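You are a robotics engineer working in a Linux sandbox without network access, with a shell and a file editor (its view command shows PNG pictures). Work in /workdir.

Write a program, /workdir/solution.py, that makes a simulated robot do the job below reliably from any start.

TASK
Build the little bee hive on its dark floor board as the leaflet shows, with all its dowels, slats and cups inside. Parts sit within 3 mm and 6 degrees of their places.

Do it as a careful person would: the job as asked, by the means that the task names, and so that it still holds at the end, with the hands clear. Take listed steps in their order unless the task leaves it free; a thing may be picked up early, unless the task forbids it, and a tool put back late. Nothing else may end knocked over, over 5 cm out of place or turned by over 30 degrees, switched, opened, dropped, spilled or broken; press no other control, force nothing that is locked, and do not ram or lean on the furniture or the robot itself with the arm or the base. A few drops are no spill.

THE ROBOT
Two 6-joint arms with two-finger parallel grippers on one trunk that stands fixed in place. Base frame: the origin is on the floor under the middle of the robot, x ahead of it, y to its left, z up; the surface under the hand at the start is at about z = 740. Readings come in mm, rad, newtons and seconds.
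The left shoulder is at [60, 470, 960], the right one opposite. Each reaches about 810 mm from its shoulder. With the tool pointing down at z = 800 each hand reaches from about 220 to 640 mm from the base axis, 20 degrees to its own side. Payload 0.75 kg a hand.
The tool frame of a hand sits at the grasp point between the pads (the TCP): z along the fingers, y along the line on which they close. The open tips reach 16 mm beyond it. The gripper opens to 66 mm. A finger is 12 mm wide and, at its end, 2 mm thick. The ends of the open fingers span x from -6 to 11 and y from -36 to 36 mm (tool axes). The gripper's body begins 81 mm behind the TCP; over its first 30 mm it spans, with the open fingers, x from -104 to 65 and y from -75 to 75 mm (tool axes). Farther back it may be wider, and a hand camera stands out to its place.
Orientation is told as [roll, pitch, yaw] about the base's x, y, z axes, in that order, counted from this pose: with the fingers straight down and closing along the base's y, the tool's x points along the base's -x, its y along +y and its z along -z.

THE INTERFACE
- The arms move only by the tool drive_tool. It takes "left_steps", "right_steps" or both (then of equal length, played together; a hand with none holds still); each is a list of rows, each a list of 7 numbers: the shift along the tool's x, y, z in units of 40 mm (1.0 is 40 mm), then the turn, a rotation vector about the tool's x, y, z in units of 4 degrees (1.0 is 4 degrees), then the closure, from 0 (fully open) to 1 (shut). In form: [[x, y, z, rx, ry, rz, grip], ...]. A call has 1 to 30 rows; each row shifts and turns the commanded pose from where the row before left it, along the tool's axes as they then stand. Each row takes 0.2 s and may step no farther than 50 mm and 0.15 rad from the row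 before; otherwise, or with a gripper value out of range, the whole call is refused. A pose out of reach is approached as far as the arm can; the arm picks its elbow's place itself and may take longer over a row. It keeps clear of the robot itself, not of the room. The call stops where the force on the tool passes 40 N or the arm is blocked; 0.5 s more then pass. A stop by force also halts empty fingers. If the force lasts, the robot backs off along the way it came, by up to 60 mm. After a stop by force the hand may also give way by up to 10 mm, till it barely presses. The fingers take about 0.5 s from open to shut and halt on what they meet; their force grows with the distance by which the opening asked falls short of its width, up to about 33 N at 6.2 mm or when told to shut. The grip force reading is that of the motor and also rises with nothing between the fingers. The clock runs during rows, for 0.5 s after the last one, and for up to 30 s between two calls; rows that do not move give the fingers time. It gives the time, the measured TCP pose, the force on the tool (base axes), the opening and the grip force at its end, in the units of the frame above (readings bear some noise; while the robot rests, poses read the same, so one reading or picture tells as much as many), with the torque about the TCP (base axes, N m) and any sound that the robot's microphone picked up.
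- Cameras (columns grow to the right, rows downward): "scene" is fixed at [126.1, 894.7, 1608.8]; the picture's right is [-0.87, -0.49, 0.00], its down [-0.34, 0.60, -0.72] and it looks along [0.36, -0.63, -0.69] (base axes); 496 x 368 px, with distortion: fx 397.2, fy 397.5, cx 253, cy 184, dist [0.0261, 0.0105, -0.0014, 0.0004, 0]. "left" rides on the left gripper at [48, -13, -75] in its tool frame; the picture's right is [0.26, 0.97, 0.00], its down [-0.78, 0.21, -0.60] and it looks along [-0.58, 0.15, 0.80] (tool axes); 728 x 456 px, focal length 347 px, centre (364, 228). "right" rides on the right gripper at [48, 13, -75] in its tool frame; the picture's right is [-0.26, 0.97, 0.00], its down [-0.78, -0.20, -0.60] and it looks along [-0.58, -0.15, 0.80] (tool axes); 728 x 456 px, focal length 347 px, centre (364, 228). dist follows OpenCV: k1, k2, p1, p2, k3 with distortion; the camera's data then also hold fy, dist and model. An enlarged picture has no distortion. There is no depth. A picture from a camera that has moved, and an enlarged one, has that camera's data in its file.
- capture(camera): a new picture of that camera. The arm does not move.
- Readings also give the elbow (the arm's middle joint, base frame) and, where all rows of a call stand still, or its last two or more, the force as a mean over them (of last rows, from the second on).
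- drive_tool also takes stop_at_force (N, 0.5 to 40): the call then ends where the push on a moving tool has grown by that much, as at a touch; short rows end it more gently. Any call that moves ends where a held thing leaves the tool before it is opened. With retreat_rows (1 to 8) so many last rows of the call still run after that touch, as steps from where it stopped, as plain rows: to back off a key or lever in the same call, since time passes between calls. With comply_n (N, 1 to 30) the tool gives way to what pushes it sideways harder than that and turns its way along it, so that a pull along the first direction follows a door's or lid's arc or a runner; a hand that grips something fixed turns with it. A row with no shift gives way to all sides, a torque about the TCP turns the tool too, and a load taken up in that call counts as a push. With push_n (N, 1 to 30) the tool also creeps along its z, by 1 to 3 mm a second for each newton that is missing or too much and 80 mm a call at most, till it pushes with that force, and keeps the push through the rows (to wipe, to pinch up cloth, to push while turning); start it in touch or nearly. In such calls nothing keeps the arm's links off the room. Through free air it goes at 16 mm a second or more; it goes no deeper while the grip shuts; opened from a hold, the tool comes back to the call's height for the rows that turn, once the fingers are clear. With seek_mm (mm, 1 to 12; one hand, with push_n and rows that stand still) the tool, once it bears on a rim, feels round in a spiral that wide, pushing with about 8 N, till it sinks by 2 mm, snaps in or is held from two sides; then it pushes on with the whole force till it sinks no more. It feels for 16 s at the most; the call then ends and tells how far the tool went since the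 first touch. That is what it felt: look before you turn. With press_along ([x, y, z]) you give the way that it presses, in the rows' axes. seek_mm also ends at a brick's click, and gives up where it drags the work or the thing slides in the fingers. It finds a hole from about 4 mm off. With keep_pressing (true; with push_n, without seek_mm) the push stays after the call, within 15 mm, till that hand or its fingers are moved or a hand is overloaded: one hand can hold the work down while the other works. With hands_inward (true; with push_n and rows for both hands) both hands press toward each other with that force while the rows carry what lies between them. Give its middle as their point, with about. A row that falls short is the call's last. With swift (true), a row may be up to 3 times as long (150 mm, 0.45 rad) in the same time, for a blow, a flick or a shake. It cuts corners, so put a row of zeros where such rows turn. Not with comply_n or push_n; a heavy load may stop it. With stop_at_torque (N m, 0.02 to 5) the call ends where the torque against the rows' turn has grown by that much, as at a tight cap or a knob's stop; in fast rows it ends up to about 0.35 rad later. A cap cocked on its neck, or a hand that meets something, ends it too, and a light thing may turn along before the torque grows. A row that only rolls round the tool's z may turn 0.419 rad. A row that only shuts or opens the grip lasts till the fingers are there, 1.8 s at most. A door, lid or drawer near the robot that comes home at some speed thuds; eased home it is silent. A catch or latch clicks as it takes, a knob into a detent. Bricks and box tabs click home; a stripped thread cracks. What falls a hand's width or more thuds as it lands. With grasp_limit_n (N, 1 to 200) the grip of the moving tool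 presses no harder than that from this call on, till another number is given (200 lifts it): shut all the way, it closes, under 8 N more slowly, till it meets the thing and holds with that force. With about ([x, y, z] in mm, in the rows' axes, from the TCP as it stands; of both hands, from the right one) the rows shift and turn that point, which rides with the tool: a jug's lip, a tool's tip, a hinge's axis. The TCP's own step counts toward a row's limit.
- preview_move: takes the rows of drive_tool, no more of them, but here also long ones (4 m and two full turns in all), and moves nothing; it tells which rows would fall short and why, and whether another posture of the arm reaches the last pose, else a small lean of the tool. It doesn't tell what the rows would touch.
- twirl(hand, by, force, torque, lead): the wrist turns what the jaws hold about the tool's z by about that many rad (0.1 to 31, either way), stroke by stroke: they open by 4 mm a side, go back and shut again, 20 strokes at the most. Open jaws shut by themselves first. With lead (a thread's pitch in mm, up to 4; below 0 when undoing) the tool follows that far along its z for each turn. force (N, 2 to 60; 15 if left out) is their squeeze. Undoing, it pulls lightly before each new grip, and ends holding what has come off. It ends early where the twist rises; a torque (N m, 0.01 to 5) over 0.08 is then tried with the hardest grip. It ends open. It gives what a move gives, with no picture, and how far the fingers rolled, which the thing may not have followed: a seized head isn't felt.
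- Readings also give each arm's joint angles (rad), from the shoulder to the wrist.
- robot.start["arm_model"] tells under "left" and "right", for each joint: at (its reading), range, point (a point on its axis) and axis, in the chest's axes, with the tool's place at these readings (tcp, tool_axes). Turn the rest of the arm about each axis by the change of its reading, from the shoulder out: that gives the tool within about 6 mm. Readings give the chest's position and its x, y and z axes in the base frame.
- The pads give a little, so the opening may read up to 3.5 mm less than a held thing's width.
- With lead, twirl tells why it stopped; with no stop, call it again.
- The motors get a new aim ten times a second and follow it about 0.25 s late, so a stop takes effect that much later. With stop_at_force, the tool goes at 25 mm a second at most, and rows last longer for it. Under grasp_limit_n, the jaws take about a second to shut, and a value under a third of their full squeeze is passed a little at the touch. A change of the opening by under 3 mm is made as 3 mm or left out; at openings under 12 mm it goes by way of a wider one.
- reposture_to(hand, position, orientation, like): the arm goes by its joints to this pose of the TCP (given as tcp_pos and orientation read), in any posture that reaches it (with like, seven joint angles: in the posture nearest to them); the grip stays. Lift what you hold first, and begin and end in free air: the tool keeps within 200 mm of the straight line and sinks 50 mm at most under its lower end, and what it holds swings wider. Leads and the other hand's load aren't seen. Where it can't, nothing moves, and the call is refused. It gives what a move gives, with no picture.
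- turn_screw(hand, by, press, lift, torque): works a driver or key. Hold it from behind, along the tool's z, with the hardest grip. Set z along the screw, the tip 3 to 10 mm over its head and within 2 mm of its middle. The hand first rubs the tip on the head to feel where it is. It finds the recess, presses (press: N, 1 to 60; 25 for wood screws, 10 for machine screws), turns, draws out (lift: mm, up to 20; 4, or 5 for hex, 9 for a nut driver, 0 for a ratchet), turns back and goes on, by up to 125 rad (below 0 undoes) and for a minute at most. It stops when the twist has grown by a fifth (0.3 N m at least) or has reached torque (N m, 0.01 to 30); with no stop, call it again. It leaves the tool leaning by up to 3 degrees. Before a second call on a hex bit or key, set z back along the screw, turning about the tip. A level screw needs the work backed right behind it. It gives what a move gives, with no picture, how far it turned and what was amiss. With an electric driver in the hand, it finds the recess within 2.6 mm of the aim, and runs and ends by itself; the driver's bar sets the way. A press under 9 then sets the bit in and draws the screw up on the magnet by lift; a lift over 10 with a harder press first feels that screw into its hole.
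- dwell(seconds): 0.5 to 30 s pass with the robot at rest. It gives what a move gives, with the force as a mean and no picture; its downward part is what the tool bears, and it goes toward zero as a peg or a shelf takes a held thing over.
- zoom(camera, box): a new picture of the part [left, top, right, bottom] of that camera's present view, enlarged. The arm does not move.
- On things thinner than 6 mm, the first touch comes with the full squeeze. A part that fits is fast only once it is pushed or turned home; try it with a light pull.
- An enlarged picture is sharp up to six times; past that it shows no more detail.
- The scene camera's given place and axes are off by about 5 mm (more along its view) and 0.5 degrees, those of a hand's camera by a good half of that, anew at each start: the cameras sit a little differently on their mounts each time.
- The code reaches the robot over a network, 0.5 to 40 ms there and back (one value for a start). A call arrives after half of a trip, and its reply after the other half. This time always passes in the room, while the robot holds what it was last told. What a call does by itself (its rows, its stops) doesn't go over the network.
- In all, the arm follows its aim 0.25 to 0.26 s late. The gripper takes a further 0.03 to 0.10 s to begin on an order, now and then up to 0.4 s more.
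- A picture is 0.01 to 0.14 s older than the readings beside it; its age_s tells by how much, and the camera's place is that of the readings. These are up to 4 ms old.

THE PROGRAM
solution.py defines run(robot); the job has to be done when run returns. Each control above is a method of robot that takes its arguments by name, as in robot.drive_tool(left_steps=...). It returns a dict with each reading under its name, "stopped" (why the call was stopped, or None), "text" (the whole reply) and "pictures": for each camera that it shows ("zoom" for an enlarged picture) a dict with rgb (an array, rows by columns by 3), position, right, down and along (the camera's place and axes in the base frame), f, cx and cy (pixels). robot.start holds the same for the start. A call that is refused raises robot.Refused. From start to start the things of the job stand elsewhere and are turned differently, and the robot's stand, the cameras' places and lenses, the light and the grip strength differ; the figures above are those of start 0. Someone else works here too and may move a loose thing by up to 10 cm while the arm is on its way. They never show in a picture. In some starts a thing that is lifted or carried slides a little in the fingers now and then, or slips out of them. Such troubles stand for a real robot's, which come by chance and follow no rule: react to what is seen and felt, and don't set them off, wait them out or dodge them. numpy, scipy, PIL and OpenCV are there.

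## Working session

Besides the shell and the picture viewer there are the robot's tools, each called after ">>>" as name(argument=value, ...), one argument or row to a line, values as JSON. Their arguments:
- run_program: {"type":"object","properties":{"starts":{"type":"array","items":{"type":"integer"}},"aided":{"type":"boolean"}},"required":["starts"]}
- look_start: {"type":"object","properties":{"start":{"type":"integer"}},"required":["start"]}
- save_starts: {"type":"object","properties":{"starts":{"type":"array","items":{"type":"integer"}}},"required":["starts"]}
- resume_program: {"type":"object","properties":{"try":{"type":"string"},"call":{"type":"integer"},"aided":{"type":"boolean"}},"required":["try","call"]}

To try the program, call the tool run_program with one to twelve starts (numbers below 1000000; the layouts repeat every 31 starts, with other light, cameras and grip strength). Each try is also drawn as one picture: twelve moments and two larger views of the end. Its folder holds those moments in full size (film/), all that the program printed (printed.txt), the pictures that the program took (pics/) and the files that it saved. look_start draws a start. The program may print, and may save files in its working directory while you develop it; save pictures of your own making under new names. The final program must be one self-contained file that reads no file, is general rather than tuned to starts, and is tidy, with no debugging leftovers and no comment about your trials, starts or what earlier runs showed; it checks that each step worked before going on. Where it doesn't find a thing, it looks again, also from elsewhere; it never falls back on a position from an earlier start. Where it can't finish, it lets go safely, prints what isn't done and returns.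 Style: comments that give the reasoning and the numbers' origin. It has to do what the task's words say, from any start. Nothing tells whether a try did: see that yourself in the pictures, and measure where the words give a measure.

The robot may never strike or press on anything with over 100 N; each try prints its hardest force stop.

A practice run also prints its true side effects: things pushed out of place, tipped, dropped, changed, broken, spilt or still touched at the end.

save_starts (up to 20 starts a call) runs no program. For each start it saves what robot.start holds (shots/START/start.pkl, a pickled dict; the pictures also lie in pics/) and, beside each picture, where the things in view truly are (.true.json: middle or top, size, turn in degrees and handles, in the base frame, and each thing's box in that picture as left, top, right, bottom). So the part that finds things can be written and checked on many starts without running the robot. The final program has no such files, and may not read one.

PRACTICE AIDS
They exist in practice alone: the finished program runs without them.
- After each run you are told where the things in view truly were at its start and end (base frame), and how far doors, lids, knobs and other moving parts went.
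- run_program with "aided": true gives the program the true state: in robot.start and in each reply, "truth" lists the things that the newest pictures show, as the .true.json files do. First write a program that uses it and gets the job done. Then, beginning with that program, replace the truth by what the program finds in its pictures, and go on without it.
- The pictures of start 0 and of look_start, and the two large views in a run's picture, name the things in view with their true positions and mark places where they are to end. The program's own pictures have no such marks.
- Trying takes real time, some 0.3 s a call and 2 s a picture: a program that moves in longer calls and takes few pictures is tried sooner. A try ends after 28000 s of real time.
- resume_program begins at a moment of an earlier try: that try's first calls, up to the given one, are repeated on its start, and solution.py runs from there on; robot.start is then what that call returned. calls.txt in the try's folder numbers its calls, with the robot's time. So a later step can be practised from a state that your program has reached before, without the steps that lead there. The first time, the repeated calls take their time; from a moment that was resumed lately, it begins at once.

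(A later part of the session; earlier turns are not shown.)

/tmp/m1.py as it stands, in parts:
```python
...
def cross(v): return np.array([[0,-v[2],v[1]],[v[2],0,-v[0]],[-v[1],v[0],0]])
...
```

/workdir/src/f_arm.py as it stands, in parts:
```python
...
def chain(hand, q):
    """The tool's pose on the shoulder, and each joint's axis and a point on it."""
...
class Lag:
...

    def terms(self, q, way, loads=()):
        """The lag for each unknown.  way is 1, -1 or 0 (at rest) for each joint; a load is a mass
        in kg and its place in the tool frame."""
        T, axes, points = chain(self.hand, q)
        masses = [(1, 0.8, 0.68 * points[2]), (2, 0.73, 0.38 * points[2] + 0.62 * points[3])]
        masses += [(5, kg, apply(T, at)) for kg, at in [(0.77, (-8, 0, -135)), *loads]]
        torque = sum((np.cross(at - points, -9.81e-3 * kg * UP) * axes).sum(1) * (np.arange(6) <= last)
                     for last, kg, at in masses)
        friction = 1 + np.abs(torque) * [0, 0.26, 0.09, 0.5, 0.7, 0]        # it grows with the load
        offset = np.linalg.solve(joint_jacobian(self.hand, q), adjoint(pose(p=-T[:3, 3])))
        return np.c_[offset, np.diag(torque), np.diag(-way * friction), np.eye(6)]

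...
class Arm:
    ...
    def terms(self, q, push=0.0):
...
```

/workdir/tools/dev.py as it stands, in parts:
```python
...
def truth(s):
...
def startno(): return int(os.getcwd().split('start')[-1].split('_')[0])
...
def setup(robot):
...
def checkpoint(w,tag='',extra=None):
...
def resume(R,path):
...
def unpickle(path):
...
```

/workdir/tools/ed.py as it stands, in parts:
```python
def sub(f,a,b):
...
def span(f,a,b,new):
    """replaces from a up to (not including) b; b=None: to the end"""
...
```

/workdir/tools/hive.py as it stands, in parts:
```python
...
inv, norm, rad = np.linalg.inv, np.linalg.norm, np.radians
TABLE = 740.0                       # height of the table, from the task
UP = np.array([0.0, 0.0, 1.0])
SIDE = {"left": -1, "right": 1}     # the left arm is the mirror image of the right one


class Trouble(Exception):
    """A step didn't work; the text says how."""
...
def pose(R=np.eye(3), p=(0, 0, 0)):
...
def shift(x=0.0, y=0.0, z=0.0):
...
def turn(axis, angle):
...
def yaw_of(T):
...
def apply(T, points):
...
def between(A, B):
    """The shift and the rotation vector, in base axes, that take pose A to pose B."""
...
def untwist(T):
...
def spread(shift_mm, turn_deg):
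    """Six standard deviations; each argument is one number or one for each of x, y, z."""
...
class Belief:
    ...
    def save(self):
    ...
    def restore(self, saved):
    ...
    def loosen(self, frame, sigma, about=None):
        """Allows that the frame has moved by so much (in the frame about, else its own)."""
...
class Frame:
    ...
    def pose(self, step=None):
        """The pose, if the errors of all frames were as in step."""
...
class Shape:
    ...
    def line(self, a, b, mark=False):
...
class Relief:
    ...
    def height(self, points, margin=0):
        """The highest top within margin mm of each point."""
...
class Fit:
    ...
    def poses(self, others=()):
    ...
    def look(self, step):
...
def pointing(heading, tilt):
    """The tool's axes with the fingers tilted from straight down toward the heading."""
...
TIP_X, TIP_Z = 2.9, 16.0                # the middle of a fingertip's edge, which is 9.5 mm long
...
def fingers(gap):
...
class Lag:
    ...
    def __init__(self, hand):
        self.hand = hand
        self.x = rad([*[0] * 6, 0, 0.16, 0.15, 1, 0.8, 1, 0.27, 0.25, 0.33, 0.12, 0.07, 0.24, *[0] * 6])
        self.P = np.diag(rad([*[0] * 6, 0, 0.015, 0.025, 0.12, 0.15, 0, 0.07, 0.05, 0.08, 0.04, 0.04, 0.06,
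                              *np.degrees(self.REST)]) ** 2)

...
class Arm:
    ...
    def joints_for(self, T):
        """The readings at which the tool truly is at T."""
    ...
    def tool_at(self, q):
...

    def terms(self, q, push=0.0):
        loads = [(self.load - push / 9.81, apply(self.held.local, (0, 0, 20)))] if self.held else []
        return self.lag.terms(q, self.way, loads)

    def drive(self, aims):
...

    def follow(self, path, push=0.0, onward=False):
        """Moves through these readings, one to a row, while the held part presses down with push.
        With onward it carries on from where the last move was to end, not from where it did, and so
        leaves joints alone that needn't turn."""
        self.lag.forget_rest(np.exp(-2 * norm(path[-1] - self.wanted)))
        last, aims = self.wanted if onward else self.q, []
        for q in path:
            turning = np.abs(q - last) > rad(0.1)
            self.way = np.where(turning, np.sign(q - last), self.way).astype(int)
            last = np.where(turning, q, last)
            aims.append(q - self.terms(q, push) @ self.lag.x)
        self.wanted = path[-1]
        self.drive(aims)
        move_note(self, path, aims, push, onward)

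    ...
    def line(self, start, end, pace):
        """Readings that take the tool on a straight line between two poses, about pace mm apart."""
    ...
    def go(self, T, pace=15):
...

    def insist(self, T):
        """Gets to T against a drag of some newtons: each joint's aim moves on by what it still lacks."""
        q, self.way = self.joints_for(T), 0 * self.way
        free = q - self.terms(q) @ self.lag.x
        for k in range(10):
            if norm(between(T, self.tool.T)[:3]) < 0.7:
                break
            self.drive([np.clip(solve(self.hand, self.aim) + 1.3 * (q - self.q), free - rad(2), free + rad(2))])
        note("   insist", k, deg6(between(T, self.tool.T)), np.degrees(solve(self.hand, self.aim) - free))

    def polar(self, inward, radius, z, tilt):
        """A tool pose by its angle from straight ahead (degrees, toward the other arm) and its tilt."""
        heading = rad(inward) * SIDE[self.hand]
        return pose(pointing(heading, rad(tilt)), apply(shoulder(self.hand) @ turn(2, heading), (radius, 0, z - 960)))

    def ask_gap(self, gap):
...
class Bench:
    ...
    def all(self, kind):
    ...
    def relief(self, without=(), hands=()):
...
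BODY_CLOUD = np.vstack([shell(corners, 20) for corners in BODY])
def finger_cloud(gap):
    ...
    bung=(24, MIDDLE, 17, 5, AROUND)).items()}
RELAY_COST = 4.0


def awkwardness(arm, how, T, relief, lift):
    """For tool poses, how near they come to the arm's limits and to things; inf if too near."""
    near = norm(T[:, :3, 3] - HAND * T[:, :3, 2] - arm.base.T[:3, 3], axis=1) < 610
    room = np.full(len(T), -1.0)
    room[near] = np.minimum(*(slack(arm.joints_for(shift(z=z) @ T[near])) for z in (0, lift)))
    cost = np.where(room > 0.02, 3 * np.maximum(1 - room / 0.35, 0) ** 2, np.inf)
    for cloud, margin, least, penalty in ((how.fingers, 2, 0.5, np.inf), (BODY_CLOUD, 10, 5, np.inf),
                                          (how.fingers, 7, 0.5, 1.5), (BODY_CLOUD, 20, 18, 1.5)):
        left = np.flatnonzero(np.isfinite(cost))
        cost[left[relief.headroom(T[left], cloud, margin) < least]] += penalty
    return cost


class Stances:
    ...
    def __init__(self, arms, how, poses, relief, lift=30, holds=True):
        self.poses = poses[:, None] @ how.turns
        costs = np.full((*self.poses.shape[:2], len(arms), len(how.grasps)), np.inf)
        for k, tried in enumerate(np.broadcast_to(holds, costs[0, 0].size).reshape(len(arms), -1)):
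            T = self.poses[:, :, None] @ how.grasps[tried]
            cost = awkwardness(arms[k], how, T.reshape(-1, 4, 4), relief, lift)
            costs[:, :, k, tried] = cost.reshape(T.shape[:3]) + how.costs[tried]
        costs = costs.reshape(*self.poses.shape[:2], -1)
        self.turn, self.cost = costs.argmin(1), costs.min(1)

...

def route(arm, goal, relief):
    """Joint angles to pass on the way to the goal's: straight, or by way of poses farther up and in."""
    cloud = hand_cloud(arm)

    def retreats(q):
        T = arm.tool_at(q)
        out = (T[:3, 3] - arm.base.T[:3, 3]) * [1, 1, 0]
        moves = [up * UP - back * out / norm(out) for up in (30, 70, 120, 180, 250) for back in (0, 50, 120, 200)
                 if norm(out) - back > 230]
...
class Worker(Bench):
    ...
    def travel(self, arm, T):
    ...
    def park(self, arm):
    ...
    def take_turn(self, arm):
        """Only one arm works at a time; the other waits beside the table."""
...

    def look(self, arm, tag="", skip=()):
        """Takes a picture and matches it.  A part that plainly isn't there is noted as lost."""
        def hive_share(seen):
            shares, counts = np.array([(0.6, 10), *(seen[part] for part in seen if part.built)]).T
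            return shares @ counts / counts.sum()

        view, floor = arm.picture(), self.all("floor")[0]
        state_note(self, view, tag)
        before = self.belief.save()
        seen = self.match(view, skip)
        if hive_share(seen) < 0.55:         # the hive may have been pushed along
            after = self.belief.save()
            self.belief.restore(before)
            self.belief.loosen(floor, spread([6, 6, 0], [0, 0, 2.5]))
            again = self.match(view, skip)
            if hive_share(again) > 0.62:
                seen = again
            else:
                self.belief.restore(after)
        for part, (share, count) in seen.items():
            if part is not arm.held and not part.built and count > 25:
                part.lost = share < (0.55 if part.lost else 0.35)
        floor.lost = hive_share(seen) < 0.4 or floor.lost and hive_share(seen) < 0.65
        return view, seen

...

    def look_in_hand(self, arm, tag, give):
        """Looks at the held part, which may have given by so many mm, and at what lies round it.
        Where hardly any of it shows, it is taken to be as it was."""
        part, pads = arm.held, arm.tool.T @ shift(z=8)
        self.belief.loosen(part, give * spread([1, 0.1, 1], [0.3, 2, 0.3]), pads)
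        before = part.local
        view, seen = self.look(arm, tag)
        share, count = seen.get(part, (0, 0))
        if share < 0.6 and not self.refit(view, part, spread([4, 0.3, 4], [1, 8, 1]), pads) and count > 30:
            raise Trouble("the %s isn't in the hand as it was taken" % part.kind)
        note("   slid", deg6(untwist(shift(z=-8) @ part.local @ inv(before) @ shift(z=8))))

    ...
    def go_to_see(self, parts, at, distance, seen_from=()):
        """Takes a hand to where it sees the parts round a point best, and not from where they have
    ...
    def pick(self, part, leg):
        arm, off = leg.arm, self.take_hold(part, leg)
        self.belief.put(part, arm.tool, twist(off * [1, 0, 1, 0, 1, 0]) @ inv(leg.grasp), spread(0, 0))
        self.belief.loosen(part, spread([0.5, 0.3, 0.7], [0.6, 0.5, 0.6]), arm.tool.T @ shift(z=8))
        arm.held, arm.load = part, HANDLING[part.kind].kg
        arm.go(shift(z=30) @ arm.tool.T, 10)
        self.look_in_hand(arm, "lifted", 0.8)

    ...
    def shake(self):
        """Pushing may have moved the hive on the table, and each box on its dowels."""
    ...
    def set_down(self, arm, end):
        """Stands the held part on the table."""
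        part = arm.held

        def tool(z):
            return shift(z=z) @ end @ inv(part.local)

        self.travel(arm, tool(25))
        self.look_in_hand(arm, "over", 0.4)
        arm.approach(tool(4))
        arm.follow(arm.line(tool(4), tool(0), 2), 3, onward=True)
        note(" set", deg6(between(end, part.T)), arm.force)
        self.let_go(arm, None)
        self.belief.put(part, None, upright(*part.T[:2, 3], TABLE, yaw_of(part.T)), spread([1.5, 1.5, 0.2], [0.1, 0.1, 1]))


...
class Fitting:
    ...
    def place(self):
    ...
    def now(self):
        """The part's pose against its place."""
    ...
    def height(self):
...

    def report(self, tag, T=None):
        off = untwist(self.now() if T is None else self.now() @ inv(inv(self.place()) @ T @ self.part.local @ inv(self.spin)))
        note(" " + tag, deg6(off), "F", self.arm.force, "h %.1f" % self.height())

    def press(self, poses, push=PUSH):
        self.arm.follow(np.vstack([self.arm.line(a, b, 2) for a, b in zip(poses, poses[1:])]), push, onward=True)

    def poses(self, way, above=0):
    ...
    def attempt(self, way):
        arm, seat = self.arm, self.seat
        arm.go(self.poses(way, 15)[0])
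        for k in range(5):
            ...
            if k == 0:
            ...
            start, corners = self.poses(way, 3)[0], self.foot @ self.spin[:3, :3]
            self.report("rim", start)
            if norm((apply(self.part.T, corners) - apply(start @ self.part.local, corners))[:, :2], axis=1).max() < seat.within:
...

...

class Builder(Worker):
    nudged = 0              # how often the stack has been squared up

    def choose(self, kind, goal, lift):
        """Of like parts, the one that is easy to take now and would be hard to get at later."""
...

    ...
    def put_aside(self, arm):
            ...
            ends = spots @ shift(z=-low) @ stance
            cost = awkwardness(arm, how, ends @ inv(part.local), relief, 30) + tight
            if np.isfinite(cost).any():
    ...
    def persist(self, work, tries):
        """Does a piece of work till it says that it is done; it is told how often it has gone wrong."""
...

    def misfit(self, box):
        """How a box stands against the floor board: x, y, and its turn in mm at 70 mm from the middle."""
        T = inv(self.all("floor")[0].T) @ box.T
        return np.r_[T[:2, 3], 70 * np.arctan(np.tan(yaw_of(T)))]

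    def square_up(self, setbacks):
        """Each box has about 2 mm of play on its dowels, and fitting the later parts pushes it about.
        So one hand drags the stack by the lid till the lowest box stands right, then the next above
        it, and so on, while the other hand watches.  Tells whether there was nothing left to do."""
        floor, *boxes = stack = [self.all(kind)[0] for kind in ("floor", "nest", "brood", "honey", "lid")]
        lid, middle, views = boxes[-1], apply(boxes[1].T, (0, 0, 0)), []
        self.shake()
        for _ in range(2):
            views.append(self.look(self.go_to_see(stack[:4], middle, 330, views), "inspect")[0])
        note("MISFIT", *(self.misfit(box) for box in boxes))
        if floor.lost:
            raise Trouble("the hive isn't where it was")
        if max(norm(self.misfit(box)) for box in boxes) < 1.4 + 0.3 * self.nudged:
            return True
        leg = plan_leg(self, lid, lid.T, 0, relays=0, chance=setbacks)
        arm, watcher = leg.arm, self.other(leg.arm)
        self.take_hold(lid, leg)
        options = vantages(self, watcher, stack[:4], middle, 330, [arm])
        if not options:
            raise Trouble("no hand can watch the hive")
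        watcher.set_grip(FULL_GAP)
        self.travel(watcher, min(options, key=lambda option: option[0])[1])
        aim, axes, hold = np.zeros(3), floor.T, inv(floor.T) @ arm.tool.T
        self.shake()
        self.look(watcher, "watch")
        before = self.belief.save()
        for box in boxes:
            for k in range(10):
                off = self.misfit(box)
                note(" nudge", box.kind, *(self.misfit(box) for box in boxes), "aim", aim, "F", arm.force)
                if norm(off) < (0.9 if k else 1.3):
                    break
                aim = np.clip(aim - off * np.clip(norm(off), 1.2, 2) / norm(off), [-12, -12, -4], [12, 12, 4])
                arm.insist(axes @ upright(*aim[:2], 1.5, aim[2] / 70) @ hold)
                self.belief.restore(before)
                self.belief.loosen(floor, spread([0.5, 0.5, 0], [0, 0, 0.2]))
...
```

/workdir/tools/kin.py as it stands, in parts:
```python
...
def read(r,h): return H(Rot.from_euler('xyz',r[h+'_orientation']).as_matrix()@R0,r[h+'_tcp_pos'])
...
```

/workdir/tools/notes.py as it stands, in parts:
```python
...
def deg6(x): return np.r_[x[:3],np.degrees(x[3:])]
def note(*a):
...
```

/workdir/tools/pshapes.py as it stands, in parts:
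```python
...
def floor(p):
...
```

```bash
cd /workdir && ls runs | tail -20; ls runs/020_start4 | head -30; cat /tmp/e.py; cat tools/meas.py; cat tools/build.py; cat tools/sum.sh; sed -n 1,30p tools/notes.py
```

```text
018_start10
018_start11
018_start15
018_start6
018_start8
019_start0
020_start12
020_start13
020_start14
020_start16
020_start17
020_start2
020_start3
020_start31
020_start4
020_start5
020_start7
020_start9
021_start4
022_start4
calls.txt
ck
film
film.png
log.txt
moves.pkl
pics
printed.txt
replies.pkl
see
solution.py
truth.pkl
import sys; sys.path.insert(0,'/workdir/tools')
from tr import *
for run in sys.argv[1:]:
    H=history(run); L=open('/workdir/runs/%s/log.txt'%run).read().split('\n')
    steps={int(l.split()[3]):int(l.split()[0]) for l in L if 'CHECKPOINT step' in l}
    tags={int(l.split()[0]):l.split()[2] for l in L if '  see ' in l}
    legs=[(int(l.split()[0]),l.split()[2]+'-'+l.split()[3][0]) for l in L if ' LEG ' in l]
    last={}; out=[]
    o=np.r_[np.round((H['nest box'][-1][1]['centre'][0]+5)/50)*50,np.round((H['nest box'][-1][1]['centre'][1]-20)/50)*50+20]
    for c in sorted(tags):
        s=[]
        for n,k,dx in (('hive floor',0,7.5),('nest box',2,5),('brood box',9,0),('honey box',12,0)):
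            x=[t for cc,t in H.get(n,[]) if cc==c]
            if x and c>=steps[k]-8:
                v=tuple(np.r_[np.array(x[0]['centre'][:2])+[dx,0]-o,x[0]['yaw']+90])
                if last.get(n)!=v: s.append('%s(%g,%g%s)'%(n[:2] if k else 'fl',v[0],v[1],'/%g'%v[2] if v[2] else ''))
                last[n]=v
        if s and c>steps[2]-8: out.append('%s %s: %s'%([n for cc,n in legs if cc<c][-1],tags[c],' '.join(s)))
    print(run,' | '.join(out)); print()
import sys; sys.path.insert(0,'/workdir/tools')
from cam import *; from kin import *; from mont import mont
from scipy.optimize import least_squares
np.set_printoptions(precision=3,suppress=True,linewidth=170)
def setpose(p,T):
    p=dict(p); p['right'],p['down'],p['along'],p['position']=T[:3,0],T[:3,1],T[:3,2],T[:3,3]; return p
def getpose(p): return H(np.stack([p['right'],p['down'],p['along']],1),p['position'])
def tw(x): return H(Rot.from_rotvec(x[3:]).as_matrix(),x[:3])
def pnp(p,X,uv,T0):
    r=least_squares(lambda x:(proj(setpose(p,T0@tw(x)),X)-0.5-np.array(uv)).ravel(),np.zeros(6),x_scale=[1,1,1,.003,.003,.003])
    return T0@tw(r.x),r.fun
def plane(p,o,u,v,nu,nv,res,grid=10):
    a=np.arange(nu[0],nu[1],res); b=np.arange(nv[0],nv[1],res)
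    X=np.array(o)+a[None,:,None]*np.array(u)+b[:,None,None]*np.array(v)
    uv=(proj(p,X)-0.5).astype(np.float32); im=cv2.remap(p['rgb'],uv[...,0],uv[...,1],cv2.INTER_CUBIC)[:,:,::-1].copy()
    ov=im.copy()
    for g in range(int(np.ceil(nu[0]/grid))*grid,int(nu[1])+1,grid):
        x=int(round((g-nu[0])/res)); cv2.line(ov,(x,0),(x,9999),(255,255,0),1); cv2.putText(im,str(g),(x+1,10),0,.33,(0,0,0),1)
    for g in range(int(np.ceil(nv[0]/grid))*grid,int(nv[1])+1,grid):
        y=int(round((g-nv[0])/res)); cv2.line(ov,(0,y),(9999,y),(255,255,0),1); cv2.putText(im,str(g),(0,y-1),0,.33,(0,0,0),1)
    return cv2.addWeighted(im,.7,ov,.3,0)
import glob,sys
src=''.join(open(f).read() for f in sorted(glob.glob('/workdir/src/[a-z]_*.py')))
open('/workdir/tools/hive.py','w').write(src+open('/workdir/tools/notes.py').read())
#!/bin/bash
# sum.sh run : steps, troubles
grep -E "TROUBLE|FOUND|CHECKPOINT (step|failed)|Error|REPLY" runs/$1/log.txt | sed -E 's/CHECKPOINT //; s/ +/ /g; s/ cpu=[0-9]+//' | cut -c1-${2:-110} | awk '{k=$0; sub(/^[0-9]+ /,"",k); if(k==p){n++}else{if(n)printf " (x%d)",n+1; printf "%s%s",(k~/^step/?" | ":"\n"),$0; n=0}; p=k} END{print ""}' | sed -E 's/ t=[0-9]+//g'

import pickle
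LOG=None; PICS=None; CALLS=[0,0.]; TAG=['']; MOVES=[]; SAVE=[None]
np.set_printoptions(precision=1,suppress=True,linewidth=190,floatmode='fixed')
def deg6(x): return np.r_[x[:3],np.degrees(x[3:])]
def note(*a):
    if LOG: print('%d'%CALLS[0],*a,file=LOG,flush=True)
def move_note(arm,path,aims,pushes,onward):
    if LOG: pickle.dump(dict(call=CALLS[0],hand=arm.hand,path=np.array(path),aims=np.array(aims),push=np.max(pushes),onward=onward,q=arm.q,way=arm.way,learnt=arm.lag.x.copy(),load=arm.load if arm.held else 0,at=apply(arm.held.local,(0,0,20)) if arm.held else None,force=arm.force),open('moves.pkl','ab'))
def save_note(w,tag,extra=None):
    if SAVE[0]: SAVE[0](w,tag,extra)
def state_note(w,view,tag):
    TAG[0]=tag
    if SAVE[0]: SAVE[0](w,None,view)
def picture_note(view,fit,seen):
    note('  see',TAG[0],' '.join('%s%.0f/%d'%(p.kind[:2],100*q,n) for p,(q,n) in seen.items() if n>5))
    if PICS:
        im=view.rgb[:,:,::-1].copy()
        for e in fit.edges if fit else ():
            for (u,v),h in zip(e.uv,e.hits()): cv2.circle(im,(int(u*16),int(v*16)),14,(0,255,0) if h>.4 else (255,0,255),-1,cv2.LINE_AA,4)
        cv2.putText(im,'%d %s'%(CALLS[0],TAG[0]),(4,450),0,.6,(0,255,255),2); cv2.imwrite('%s/%04d.jpg'%(PICS,CALLS[0]),im,[cv2.IMWRITE_JPEG_QUALITY,88])
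```

```bash
cd /workdir && cat tools/tr.py; python3 /tmp/e.py 020_start4 020_start14 020_start3 020_start2 020_start5 020_start7 | cut -c1-1500; python3 - <<'E'
import sys; sys.path.insert(0,'/workdir/tools')
from dev import *
T=unpickle('/workdir/runs/020_start4/truth.pkl')
print(len(T)); c,t=T[-1]; print(c, type(t)); print(str(t)[:1500])
E
```

```text
import sys; sys.path.insert(0,'/workdir/tools')
from dev import *
import collections
def history(run):
    H=collections.defaultdict(list)
    for c,T in unpickle('/workdir/runs/%s/truth.pkl'%run):
        T=T['things'] if isinstance(T,dict) else T
        for t in T: H[t['name']].append((c,t))
    return H
if __name__=='__main__':
  for run in sys.argv[2:]:
    H=history(run); last=None; out=[]
    for c,t in H[sys.argv[1]]:
        v=np.r_[t['centre'],t['yaw']]
        if last is None or np.abs(v-last).max()>.9: out.append('%d:%s'%(c,' '.join('%g'%x for x in (v if last is None else (v-first).round(1))))); first=v if last is None else first; last=v
    print(run,' | '.join(out)[:600])
020_start4 nest-l home: ne(-1,0) | plate-r home: ne(-1,-1/1) | slat-l home: ne(0,1/1) | slat-l home: ne(-1,2/1) | slat-r home: ne(0,2) | slat-r home: ne(-2,-1) | slat-r home: ne(-1,-2/-1) | slat-r rim: ne(-1,-1/-1) | slat-r home: ne(-2,-1) | slat-r home: ne(-3,-1) | dowel-r check: ne(-2,-1) | brood-r home: br(-3,0) | brood-r check: ne(-2,0) br(-1,1) | honey-r check: ho(-1,-1) | cup-r home: br(-3,-1/1) ho(-4,-2) | cup-r home: br(-3,-1) ho(-4,-3) | lid-r home: ho(-4,-2) | lid-r check: ho(-4,-2/1) | bung-l home: br(-3,0) ho(-4,1) | bung-l check: ho(-4,0)

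020_start14 nest-l home: ne(-1,0) | nest-l check: ne(0,-1) | plate-l home: ne(1,-1) | slat-l home: ne(-1,0) | slat-l home: ne(-2,1) | slat-r home: ne(1,2/1) | slat-r home: ne(-1,-1) | dowel-l home: ne(-1,0) | brood-l home: br(-1,0) | brood-l check: ne(-1,-1) br(0,0) | dowel-l home: br(0,-1) | dowel-l home: br(-1,-1) | dowel-l check: br(-1,0) | honey-l home: ho(-1,0) | cup-l home: ho(-2,1/1) | cup-l home: br(-1,1) ho(-3,3/1) | lid-r home: br(-2,1/1) ho(-2,3/1) | bung-l home: ho(-3,3/1)

020_start3 nest-l check: ne(-1,0) | plate-l home: ne(-1,1) | slat-l home: fl(-0.5,0) ne(-2,2) | slat-r home: ne(-1,1) | slat-r home: ne(-2,-1) | slat-r home: ne(-1,-1) | slat-r home: ne(-1,-2/-1) | dowel-l home: ne(-1,-1/-1) | dowel-l home: ne(-1,-1) | brood-l check: br(0,-2) | dowel-l home: br(-1,-2/-1) | honey-r home: br(-1,-2) ho(0,-2/-1) | honey-r check: ho(0,-1) | cup-l home: ho(-1,-1) | cup-l check: ho(-1,0) | cup-l home: br(-3,1) ho(-3,0) | lid-r home: ne(-1,0) br(-3,0) ho(-4,-1) | lid-r check: ho(-1,2) | bung-l home: ho(-2,2)

020_start2 nest-l home: ne(0,2/1) | nest-l check: ne(0,0) | slat-l rim: ne(0,0/1) | slat-l home: ne(-2,2) | slat-l check: ne(-2,1) | slat-l home: ne(-2,2) | brood-l home: br(-2,2/1) | brood-l check: ne(-1,1) br(0,-1) | dowel-l home: br(0,0) | honey-r home: br(-1,0) | honey-r check: ho(-2,0) | cup-l home: ho(-1,-1/-1) | cup-l home: ho(-1,0/-1) | lid-r home: br(-2,-1) ho(-3,-2) | lid-r check: br(-1,0) ho(-1,1/-1)

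020_start5 nest-l home: ne(0,1) | nest-l check: ne(0,0) | plate-l home: ne(0,1) | slat-l home: ne(-2,1) | slat-l home: ne(-2,2) | slat-l home: ne(-1,1) | slat-l home: ne(-2,2) | brood-l check: ne(1,-1) br(1,-1) | dowel-l home: br(0,-1) | dowel-l check: br(0,-2) | honey-r check: br(1,0/-1) ho(0,0) | cup-l home: ho(0,1) | cup-l home: ho(-1,1) | cup-l check: ho(-1,1/-1) | lid-r home: ne(0,-1) br(0,0) ho(-1,2) | lid-r check: ne(1,-1) br(0,0/-1) ho(1,2) | bung-l home: ne(0,-1) ho(0,2)

020_start7 nest-l check: ne(-1,0) | plate-l home: ne(0,0) | plate-l home: ne(1,-1) | plate-l check: ne(4,-2) | slat-l home: ne(1,0) | slat-l home: ne(1,1) | slat-l home: ne(0,1) | brood-l check: ne(1,1) br(2,0) | honey-l home: br(1,0) ho(0,0) | cup-l home: br(1,1) ho(0,1) | cup-l home: br(0,1) ho(-1,2) | lid-r home: ho(-1,2/-1) | lid-r check: ho(1,2) | bung-l home: ho(0,2)

175
633 <class 'list'>
[{'name': 'nest box', 'centre': [543.0, -30.0, 800.0], 'size': [160.0, 170.0, 60.0], 'yaw': -90.0, 'tilt': 0, 'foot_top_z': [770.0, 830.0]}, {'name': 'brood box', 'centre': [547.0, -30.0, 855.0], 'size': [160.0, 160.0, 50.0], 'yaw': -90.0, 'tilt': 0, 'foot_top_z': [830.0, 880.0]}, {'name': 'honey box', 'centre': [546.0, -30.0, 902.0], 'size': [160.0, 160.0, 45.0], 'yaw': -90.0, 'tilt': 0, 'foot_top_z': [880.0, 925.0]}, {'name': 'hive lid', 'centre': [546.0, -31.0, 939.0], 'size': [160.0, 160.0, 39.0], 'yaw': -90.0, 'tilt': 0, 'foot_top_z': [920.0, 959.0]}, {'name': 'hive dowel', 'centre': [503.0, -100.0, 831.0], 'size': [10.0, 10.0, 30.0], 'yaw': 75.0, 'tilt': 1, 'foot_top_z': [816.0, 846.0]}, {'name': 'hive dowel', 'centre': [501.0, 40.0, 881.0], 'size': [10.0, 10.0, 30.0], 'yaw': 164.0, 'tilt': 1, 'foot_top_z': [866.0, 896.0]}, {'name': 'hive dowel', 'centre': [502.0, 40.0, 831.0], 'size': [10.0, 10.0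, 30.0], 'yaw': 45.0, 'tilt': 2, 'foot_top_z': [816.0, 846.0]}, {'name': 'hive dowel', 'centre': [504.0, -100.0, 771.0], 'size': [10.0, 10.0, 30.0], 'yaw': -162.0, 'tilt': 0, 'foot_top_z': [756.0, 786.0]}, {'name': 'hive dowel', 'centre': [502.0, -100.0, 881.0], 'size': [10.0, 10.0, 30.0], 'yaw': 106.0, 'tilt': 0, 'foot_top_z': [866.0, 896.0]}, {'name': 'hive dowel', 'centre': [503.0, 40.0, 771.0], 'size': [10.0, 10.0, 30.0], 'yaw': 76.0, 'tilt': 0, 'foot_top_z': [756.0, 786.0]}, {'name': 'entrance plate', 'centre': [457.0, -30.0, 799.0], 'size': [40.0, 20.0, 50.0], 'yaw': -90.
```

```bash
cd /workdir && cp -r src old/src022 && cat tools/ed.py && python3 - <<'E'
import sys,re; sys.path.insert(0,'/workdir/tools')
from ed import *
# --- force as a vector
span('f_arm','    def terms(self, q, way, loads=()):','        friction = 1 + ','''    def terms(self, q, way, load, at):
        """The lag for each unknown.  way is 1, -1 or 0 (at rest) for each joint; the load is a force
        in base axes that acts at a place in the tool frame."""
        T, axes, points = chain(self.hand, q)
        forces = [(1, 0.8 * GRAVITY, 0.68 * points[2]), (2, 0.73 * GRAVITY, 0.38 * points[2] + 0.62 * points[3]),
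                  (5, 0.77 * GRAVITY, apply(T, (-8, 0, -135))), (5, load, apply(T, at))]
        torque = sum((np.cross(point - points, force) * axes).sum(1) * (np.arange(6) <= last) / 1000
                     for last, force, point in forces)
''')
E
sed -n '/def terms(self, q, way/,/return np.c_\[offset/p' src/f_arm.py
```

```text
def sub(f,a,b):
    s=open('/workdir/src/'+f.replace('.py','')+'.py').read(); assert s.count(a)==1,(f,a,s.count(a)); open('/workdir/src/'+f.replace('.py','')+'.py','w').write(s.replace(a,b))
def span(f,a,b,new):
    """replaces from a up to (not including) b; b=None: to the end"""
    s=open('/workdir/src/'+f.replace('.py','')+'.py').read(); assert s.count(a)==1,(f,a,s.count(a)); i=s.index(a); j=len(s) if b is None else s.index(b,i)
    open('/workdir/src/'+f.replace('.py','')+'.py','w').write(s[:i]+new+s[j:])
    def terms(self, q, way, load, at):
        """The lag for each unknown.  way is 1, -1 or 0 (at rest) for each joint; the load is a force
        in base axes that acts at a place in the tool frame."""
        T, axes, points = chain(self.hand, q)
        forces = [(1, 0.8 * GRAVITY, 0.68 * points[2]), (2, 0.73 * GRAVITY, 0.38 * points[2] + 0.62 * points[3]),
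                  (5, 0.77 * GRAVITY, apply(T, (-8, 0, -135))), (5, load, apply(T, at))]
        torque = sum((np.cross(point - points, force) * axes).sum(1) * (np.arange(6) <= last) / 1000
                     for last, force, point in forces)
        friction = 1 + np.abs(torque) * [0, 0.26, 0.09, 0.5, 0.7, 0]        # it grows with the load
        offset = np.linalg.solve(joint_jacobian(self.hand, q), adjoint(pose(p=-T[:3, 3])))
        return np.c_[offset, np.diag(torque), np.diag(-way * friction), np.eye(6)]
```

```bash
cd /workdir && python3 - <<'E'
import sys,re; sys.path.insert(0,'/workdir/tools')
from ed import *
sub('a_base','UP = np.array([0.0, 0.0, 1.0])\n','UP = np.array([0.0, 0.0, 1.0])\nGRAVITY = -9.81 * UP\n')
sub('f_arm','''        self.x = rad([*[0] * 6, 0, 0.16, 0.15,''','''        self.x = rad([*[0] * 6, 0.16, 0.16, 0.15,''')
sub('f_arm','''    def terms(self, q, push=0.0):
        loads = [(self.load - push / 9.81, apply(self.held.local, (0, 0, 20)))] if self.held else []
        return self.lag.terms(q, self.way, loads)
''','''    def terms(self, q, push=0):
        if self.held:
            return self.lag.terms(q, self.way, self.load * GRAVITY - push, apply(self.held.local, (0, 0, 20)))
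        return self.lag.terms(q, self.way, np.zeros(3) - push, (TIP_X, 0, TIP_Z))
''')
sub('f_arm','''    def follow(self, path, push=0.0, onward=False):
        """Moves through these readings, one to a row, while the held part presses down with push.
''','''    def follow(self, path, push=0, onward=False):
        """Moves through these readings, one to a row, while the hand presses with the force push.
''')
span('f_arm','    def insist(self, T):','    def polar(','')
sub('i_skills',"arm.follow(arm.line(tool(4), tool(0), 2), 3, onward=True)","arm.follow(arm.line(tool(4), tool(0), 2), -3 * UP, onward=True)")
sub('j_job',"for a, b in zip(poses, poses[1:])]), push, onward=True)","for a, b in zip(poses, poses[1:])]), -push * UP, onward=True)")
# tags
for f in ('i_skills','j_job'):
    p='/workdir/src/%s.py'%f; s=open(p).read()
    s=re.sub(r'look\((arm|watcher), "\w+"',r'look(\1',s)
    s=re.sub(r'look_in_hand\(arm, "\w+", ',r'look_in_hand(arm, ',s)
    s=s.replace('def look(self, arm, tag="", skip=())','def look(self, arm, skip=())').replace('state_note(self, view, tag)','state_note(self, view)')
    s=s.replace('def look_in_hand(self, arm, tag, give)','def look_in_hand(self, arm, give)').replace('self.look(arm, tag)','self.look(arm)')
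    s=s.replace('self.report(','fitting_note(self, ')
    open(p,'w').write(s)
span('j_job','    def report(self, tag, T=None):','    def press(','')
sub('i_skills',"        before = part.local\n","        before = part.local  # dev\n")
sub('h_plan','def awkwardness(arm, how, T, relief, lift):','def awkwardness(arm, hand, T, relief, lift):')
sub('h_plan','''((how.fingers, 2, 0.5, np.inf), (BODY_CLOUD, 10, 5, np.inf),
                                          (how.fingers, 7, 0.5, 1.5), (BODY_CLOUD, 20, 18, 1.5)):''','''((hand, 2, 0.5, np.inf), (BODY_CLOUD, 10, 5, np.inf),
                                          (hand, 7, 0.5, 1.5), (BODY_CLOUD, 20, 18, 1.5)):''')
sub('h_plan','awkwardness(arms[k], how, T','awkwardness(arms[k], how.fingers, T')
sub('j_job','awkwardness(arm, how, ends','awkwardness(arm, how.fingers, ends')
sub('h_plan','''def route(arm, goal, relief):''','''def plan_nudge(bench, box, misfit):
    """The best push of the shut fingertips on a side of a box that stands off by misfit.  Gives the
    arm and, in the box's frame, the tool's pose at the touch and the way that the box will go."""
    side, along, swing, tilt = np.array(list(itertools.product(
        rad([0, 90, 180, 270]), range(-60, 61, 20), rad(range(-60, 61, 12)), rad(range(20, 75, 10))))).T
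    # Pushed off its middle, a box turns too: its friction acts about 90 mm out.
    ways = np.c_[np.cos(side), np.sin(side), -along * LEVER / 90 ** 2]
    gain = -ways @ misfit / norm(ways, axis=1)
    R, corners = pointing(swing, tilt), np.vstack(fingers(0))
    ahead = R[:, 0] @ corners.T
    leads = ahead.max(1) > ahead[:, corners[:, 2] < TIP_Z].max(1) + 6       # only the very tips may touch
    tip = (R @ corners[ahead.argmax(1), :, None])[..., 0]
    face = turn(2, side) @ shift(-80, along, 14 if box.kind == "lid" else box.shape.points[:, 2].max() / 2)
    good = np.flatnonzero(leads & (gain > 0.8))
    near = box.T @ (face @ shift(x=-5) @ pose(R, -tip))[good]
    options = [(cost + abs(swing[k]) - 3 * gain[k], k, arm) for arm in bench.arms.values()
               for k, cost in zip(good, awkwardness(arm, finger_cloud(0), near, bench.relief(), 30)) if cost < np.inf]
    if options:
        _, k, arm = min(options, key=lambda option: option[0])
        note("NUDGE", box.kind, arm.hand, np.degrees([side[k], swing[k], tilt[k]]), along[k], "gain %.1f" % gain[k])
        return arm, face[k] @ pose(R[k], -tip[k]), ways[k]


def route(arm, goal, relief):''')
sub('h_plan','RELAY_COST = 4.0\n','RELAY_COST = 4.0\nLEVER = 80.0            # a box\'s turn counts by how far it moves the dowels, which are about this far out\n')
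span('j_job','    def misfit(self, box):',None,'''    def misfit(self, box):
        """How a box stands against the floor board, in its own axes: x, y, and its turn in mm."""
        T = inv(box.T) @ self.all("floor")[0].T
        return -np.r_[T[:2, 3], LEVER * np.arctan(np.tan(yaw_of(T)))]

    def nudge(self, box, arm, touch, way):
        """Pushes a box along.  The hand is aimed at where the box should be and presses a little harder
        each time, since the arm is softer than the box's friction; its camera tells when to stop."""
        def lack():
            return -self.misfit(box) @ way / (way @ way)

        def tool(ahead):
            return pose(p=ahead * along) @ box.T @ touch

        along = box.T[:3, :2] @ way[:2]
        self.take_turn(arm)
        arm.ask_gap(0)
        self.travel(arm, tool(-30))
        self.look(arm)
        arm.go(tool(-12))
        self.look(arm)
        start, goal, before = tool(0), tool(lack()), self.belief.save()
        note(" start", self.misfit(box), "lack %.1f" % lack(), deg6(between(tool(-12), arm.tool.T)))
        path, seen_at = arm.line(arm.tool.T, tool(0), 3), start
        for force in np.arange(0, 14, 0.5) if lack() > 0.6 else ():
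            arm.follow(path, force * along, onward=force > 0)
            path = arm.joints_for(goal[None])
            note("  push %.1f" % force, deg6(between(start, arm.tool.T)), "F", arm.force)
            if between(seen_at, arm.tool.T)[:3] @ along > 0.6:
                self.belief.restore(before)
                self.belief.loosen(arm.tool, spread(1, 0.3))
                self.shake()
                self.belief.loosen(box, spread(0.5 + 1.5 * np.abs(way) * [1, 1, 0], [0, 0, 0.7]) * [1, 1, 0, 1, 1, 1])
                seen_at = arm.tool_at(arm.q)
                self.look(arm)
                note("  now", self.misfit(box), "lack %.1f" % lack())
                if lack() < 0.5:
                    break
        arm.go(tool(-30), 10)

    def square_up(self, setbacks):
        """Each box has about 2 mm of play on its dowels, and fitting the later parts pushes it about.
        So the stack is looked at from two sides, and the lowest box that is off is nudged back.
        Tells whether there was nothing left to do."""
        floor, *boxes = stack = [self.all(kind)[0] for kind in ("floor", "nest", "brood", "honey", "lid")]
        views = []
        self.shake()
        for _ in range(2):
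            views.append(self.look(self.go_to_see(stack[:4], boxes[1].T[:3, 3], 330, views))[0])
        note("MISFIT", *(self.misfit(box) for box in boxes))
        if floor.lost:
            raise Trouble("the hive isn't where it was")
        for box in boxes:
            if norm(self.misfit(box)) > 1.5 and (plan := plan_nudge(self, box, self.misfit(box))):
                self.nudge(box, *plan)
                return False
        return True
''')
sub('j_job','''class Builder(Worker):
    nudged = 0              # how often the stack has been squared up

''','''class Builder(Worker):
''')
s=open('tools/notes.py').read()
s=s.replace('''def state_note(w,view,tag):
    TAG[0]=tag
''','''def fitting_note(f,tag,T=None):
    off=untwist(f.now() if T is None else f.now()@inv(inv(f.place())@T@f.part.local@inv(f.spin)))
    note(' '+tag,deg6(off),'F',f.arm.force,'h %.1f'%f.height())
def state_note(w,view):
    import sys
    f=sys._getframe(2)
    if f.f_code.co_name=='look_in_hand': f=f.f_back
    TAG[0]=f.f_code.co_name
''').replace('push=np.max(pushes)','push=pushes')
open('tools/notes.py','w').write(s)
E
grep -n 'look(' src/*.py | cut -c1-150; python3 tools/build.py; cat tools/sq_dev.py; for s in 4 14 3 2 5 7 9 12 13 16 17 31; do echo -n "$s: "; grep "CHECKPOINT step 16" runs/020_start$s/log.txt; done
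```

```text
src/d_vision.py:140:        self.look(14)
src/d_vision.py:147:            self.look(6)
src/d_vision.py:159:    def look(self, step):
src/d_vision.py:172:        self.look(6)
src/i_skills.py:92:    def look(self, arm, skip=()):
src/i_skills.py:136:        view, seen = self.look(arm)
src/i_skills.py:174:            views.append(self.look(arm)[0])
src/i_skills.py:208:        view, seen = self.look(arm)
src/i_skills.py:222:                self.look(arm)
src/j_job.py:145:            views.append(worker.look(arm, [part])[0])
src/j_job.py:283:        self.look(arm)
src/j_job.py:285:        self.look(arm)
src/j_job.py:299:                self.look(arm)
src/j_job.py:313:            views.append(self.look(self.go_to_see(stack[:4], boxes[1].T[:3, 3], 330, views))[0])
import sys; sys.path.insert(0,'/workdir/tools')
from dev import *
import traceback,glob
def run(robot):
    R=setup(robot); w,_=resume(R,sorted(glob.glob('/workdir/runs/020_start%d/ck/0*.pkl'%startno()))[-1])
    try:
        w.persist(w.square_up,2)
        w.park(w.working)
    except Exception:
        note(traceback.format_exc()); checkpoint(w,'failed')
4: 633 CHECKPOINT step 16 t=996 cpu=83
14: 663 CHECKPOINT step 16 t=1051 cpu=101
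3: 614 CHECKPOINT step 16 t=961 cpu=68
2: 703 CHECKPOINT step 16 t=1094 cpu=99
5: 635 CHECKPOINT step 16 t=967 cpu=88
7: 648 CHECKPOINT step 16 t=1016 cpu=83
9: 12: 598 CHECKPOINT step 16 t=931 cpu=87
13: 576 CHECKPOINT step 16 t=858 cpu=60
16: 666 CHECKPOINT step 16 t=1092 cpu=86
17: 558 CHECKPOINT step 16 t=858 cpu=71
31: 618 CHECKPOINT step 16 t=953 cpu=86
```

```bash
cd /workdir && cat > /tmp/n.py <<'E'
import sys; sys.path.insert(0,'/workdir/tools')
from dev import *
import glob
for s in (4,14,3,2,5,7,12,13,16,17,31):
    w,_=resume(None,sorted(glob.glob('/workdir/runs/020_start%d/ck/0*.pkl'%s))[-1])
    fl=w.all('floor')[0]; print(s,fl.T[:2,3])
    for k in ('nest','brood','honey','lid'):
        b=w.all(k)[0]; out=[]; sg=np.sign(b.T[0,0])
        for m in ((-3,0,0),(3,0,0),(0,3,0),(0,-3,0)):
            p=plan_nudge(w,b,np.array(m,float)*[sg,sg,1])
            if p is None: out.append('%-22s'%'-'); continue
            arm,T,way=p; Tw=b.T@T; z=Tw[:3,2]
            out.append('%-22s'%('%s h%d t%d a%d'%(arm.hand[0],np.degrees(np.arctan2(z[1],z[0])),np.degrees(np.arccos(-z[2])),-way[2]*8100/80)))
        print('  %-6s'%k,*out)
E
python3 /tmp/n.py
```

```text
4 [548.4 -32.5]
  nest   r h0 t50 a-40          -                      l h-90 t50 a-20        r h89 t49 a0          
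  brood  r h0 t30 a0            -                      l h-90 t40 a-20        r h88 t29 a0          
  honey  r h0 t30 a0            -                      l h-90 t50 a0          r h89 t29 a0          
  lid    l h0 t49 a0            -                      l h-90 t49 a0          r h90 t30 a0          
14 [555.4  67.8]
  nest   l h0 t50 a-40          -                      -                      r h78 t49 a0          
  brood  l h1 t40 a0            -                      l h-88 t40 a0          r h79 t49 a0          
  honey  l h0 t30 a0            -                      l h-88 t30 a0          r h90 t59 a0          
  lid    l h0 t30 a0            -                      l h-89 t30 a0          r h90 t59 a0          
3 [542.9  20.9]
  nest   l h0 t50 a40           -                      l h-89 t50 a0          r h90 t49 a20         
  brood  l h0 t30 a0            -                      l h-89 t30 a0          r h90 t49 a0          
  honey  l h0 t30 a0            -                      l h-89 t30 a0          r h90 t39 a0          
  lid    l h0 t30 a0            -                      l h-89 t29 a0          r h90 t40 a0          
2 [497.7 122.5]
  nest   l h0 t50 a-40          -                      l h-90 t50 a0          r h89 t49 a20         
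  brood  l h0 t29 a0            -                      l h-90 t40 a0          r h89 t49 a0          
  honey  l h0 t30 a0            -                      l h-90 t30 a0          r h89 t39 a0          
  lid    l h0 t29 a0            -                      l h-90 t30 a0          r h89 t49 a0          
5 [502.7  72.3]
  nest   l h0 t50 a-40          -                      l h-89 t50 a0          r h89 t49 a0          
  brood  l h0 t40 a0            -                      l h-90 t30 a0          r h89 t29 a0          
  honey  l h0 t29 a0            -                      l h-90 t30 a0          r h89 t29 a0          
  lid    l h0 t29 a0            -                      l h-90 t29 a0          r h89 t40 a0          
7 [548.9  64.7]
  nest   l h0 t50 a-40          -                      l h-90 t50 a0          r h77 t59 a20         
  brood  l h0 t30 a0            -                      l h-89 t29 a0          r h89 t50 a20         
  honey  l h0 t30 a0            -                      l h-90 t30 a0          r h89 t59 a0          
  lid    l h0 t30 a0            -                      l h-89 t30 a0          r h89 t59 a0          
12 [500.0 122.8]
  nest   l h0 t50 a-40          -                      l h-89 t49 a0          r h78 t60 a0          
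  brood  l h0 t29 a0            -                      l h-89 t30 a0          r h90 t49 a0          
  honey  l h0 t30 a0            -                      l h-89 t30 a0          r h90 t49 a0          
  lid    l h0 t30 a0            -                      l h-89 t30 a0          r h90 t49 a0          
13 [507.3  14.3]
  nest   l h0 t50 a40           -                      l h-90 t50 a0          r h89 t49 a0          
  brood  l h-1 t30 a0           -                      l h-90 t40 a0          r h88 t29 a0          
  honey  l h-1 t30 a0           -                      l h-90 t30 a0          r h88 t29 a0          
  lid    l h0 t30 a0            -                      l h-90 t30 a0          r h88 t29 a0          
16 [557.0  68.4]
  nest   l h0 t50 a-40          -                      l h-90 t50 a0          r h77 t59 a20         
  brood  l h0 t30 a0            -                      l h-89 t30 a0          r h89 t49 a20         
  honey  l h0 t30 a0            -                      l h-89 t30 a0          r h90 t59 a0          
  lid    l h0 t30 a0            -                      l h-89 t29 a0          r h90 t60 a0          
17 [502.2 172.0]
  nest   l h0 t50 a40           -                      l h-90 t59 a0          r h77 t60 a20         
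  brood  l h0 t30 a0            -                      l h-90 t30 a0          r h77 t59 a0          
  honey  l h0 t30 a0            -                      l h-90 t30 a0          r h89 t59 a20         
  lid    l h0 t30 a0            -                      l h-90 t30 a0          r h89 t69 a0          
31 [501.6 122.7]
  nest   l h0 t50 a-40          -                      l h-90 t50 a0          r h77 t59 a0          
  brood  l h0 t30 a0            -                      l h-90 t29 a0          r h89 t50 a0          
  honey  l h0 t30 a0            -                      l h-90 t30 a0          r h89 t49 a0          
  lid    l h0 t30 a0            -                      l h-90 t30 a0          r h89 t49 a0          
```

```bash
cd /workdir && cat > tools/sq_dev.py <<'E'
import sys; sys.path.insert(0,'/workdir/tools')
from dev import *
import traceback,glob
def run(robot):
    R=setup(robot); w,_=resume(R,sorted(glob.glob('/workdir/runs/020_start%d/ck/0*.pkl'%startno()))[-1])
    for a in w.arms.values(): a.lag.x[6]=rad(0.16)
    try:
        w.persist(w.square_up,6)
        w.park(w.working)
    except Exception:
        note(traceback.format_exc()); checkpoint(w,'failed')
E
cp tools/sq_dev.py solution.py
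```

```text
(no output)
```

>>> resume_program(
  try="020_start4",
  call=633,
  aided=true,
)

```text
start 4: the program ran to its end; ended at 1081 s after 69 calls; force stops 0; side effects: none; picture: runs/023_start4/film.png
truly, at the start (base frame, mm): nest box middle [618.0, 181.0, 770.0], turned -85.0 degrees; brood box middle [561.0, 429.0, 765.0], turned 142.0 degrees; honey box middle [741.0, -234.0, 762.0], turned 6.0 degrees; hive lid middle [642.0, -491.0, 759.0], turned 154.0 degrees; hive dowel middle [356.0, 24.0, 755.0], turned 127.0 degrees; hive dowel middle [330.0, 270.0, 755.0], turned -101.0 degrees; hive dowel middle [361.0, 340.0, 755.0], turned -43.0 degrees; hive dowel middle [303.0, -25.0, 755.0], turned 118.0 degrees; hive dowel middle [504.0, 263.0, 755.0], turned 34.0 degrees; hive dowel middle [319.0, 441.0, 755.0], turned 2.0 degrees; entrance plate middle [370.0, -113.0, 765.0], turned 55.0 degrees; bamboo slat middle [419.0, -202.0, 756.0], turned -58.0 degrees; bamboo slat middle [441.0, -237.0, 756.0], turned -58.0 degrees; bamboo slat middle [463.0, -273.0, 756.0], turned -58.0 degrees; feeder cup middle [485.0, -353.0, 753.0], turned 126.0 degrees; feeder cup middle [306.0, -273.0, 753.0], turned -107.0 degrees
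truly, at the end (base frame, mm): nest box middle [543.0, -30.0, 800.0], turned -90.0 degrees; brood box middle [548.0, -30.0, 855.0], turned -90.0 degrees; honey box middle [550.0, -30.0, 902.0], turned -90.0 degrees; hive lid middle [550.0, -31.0, 939.0], turned -90.0 degrees; entrance plate middle [458.0, -30.0, 799.0], turned -90.0 degrees; vent bung middle [551.0, -31.0, 941.0], turned -45.0 degrees
```

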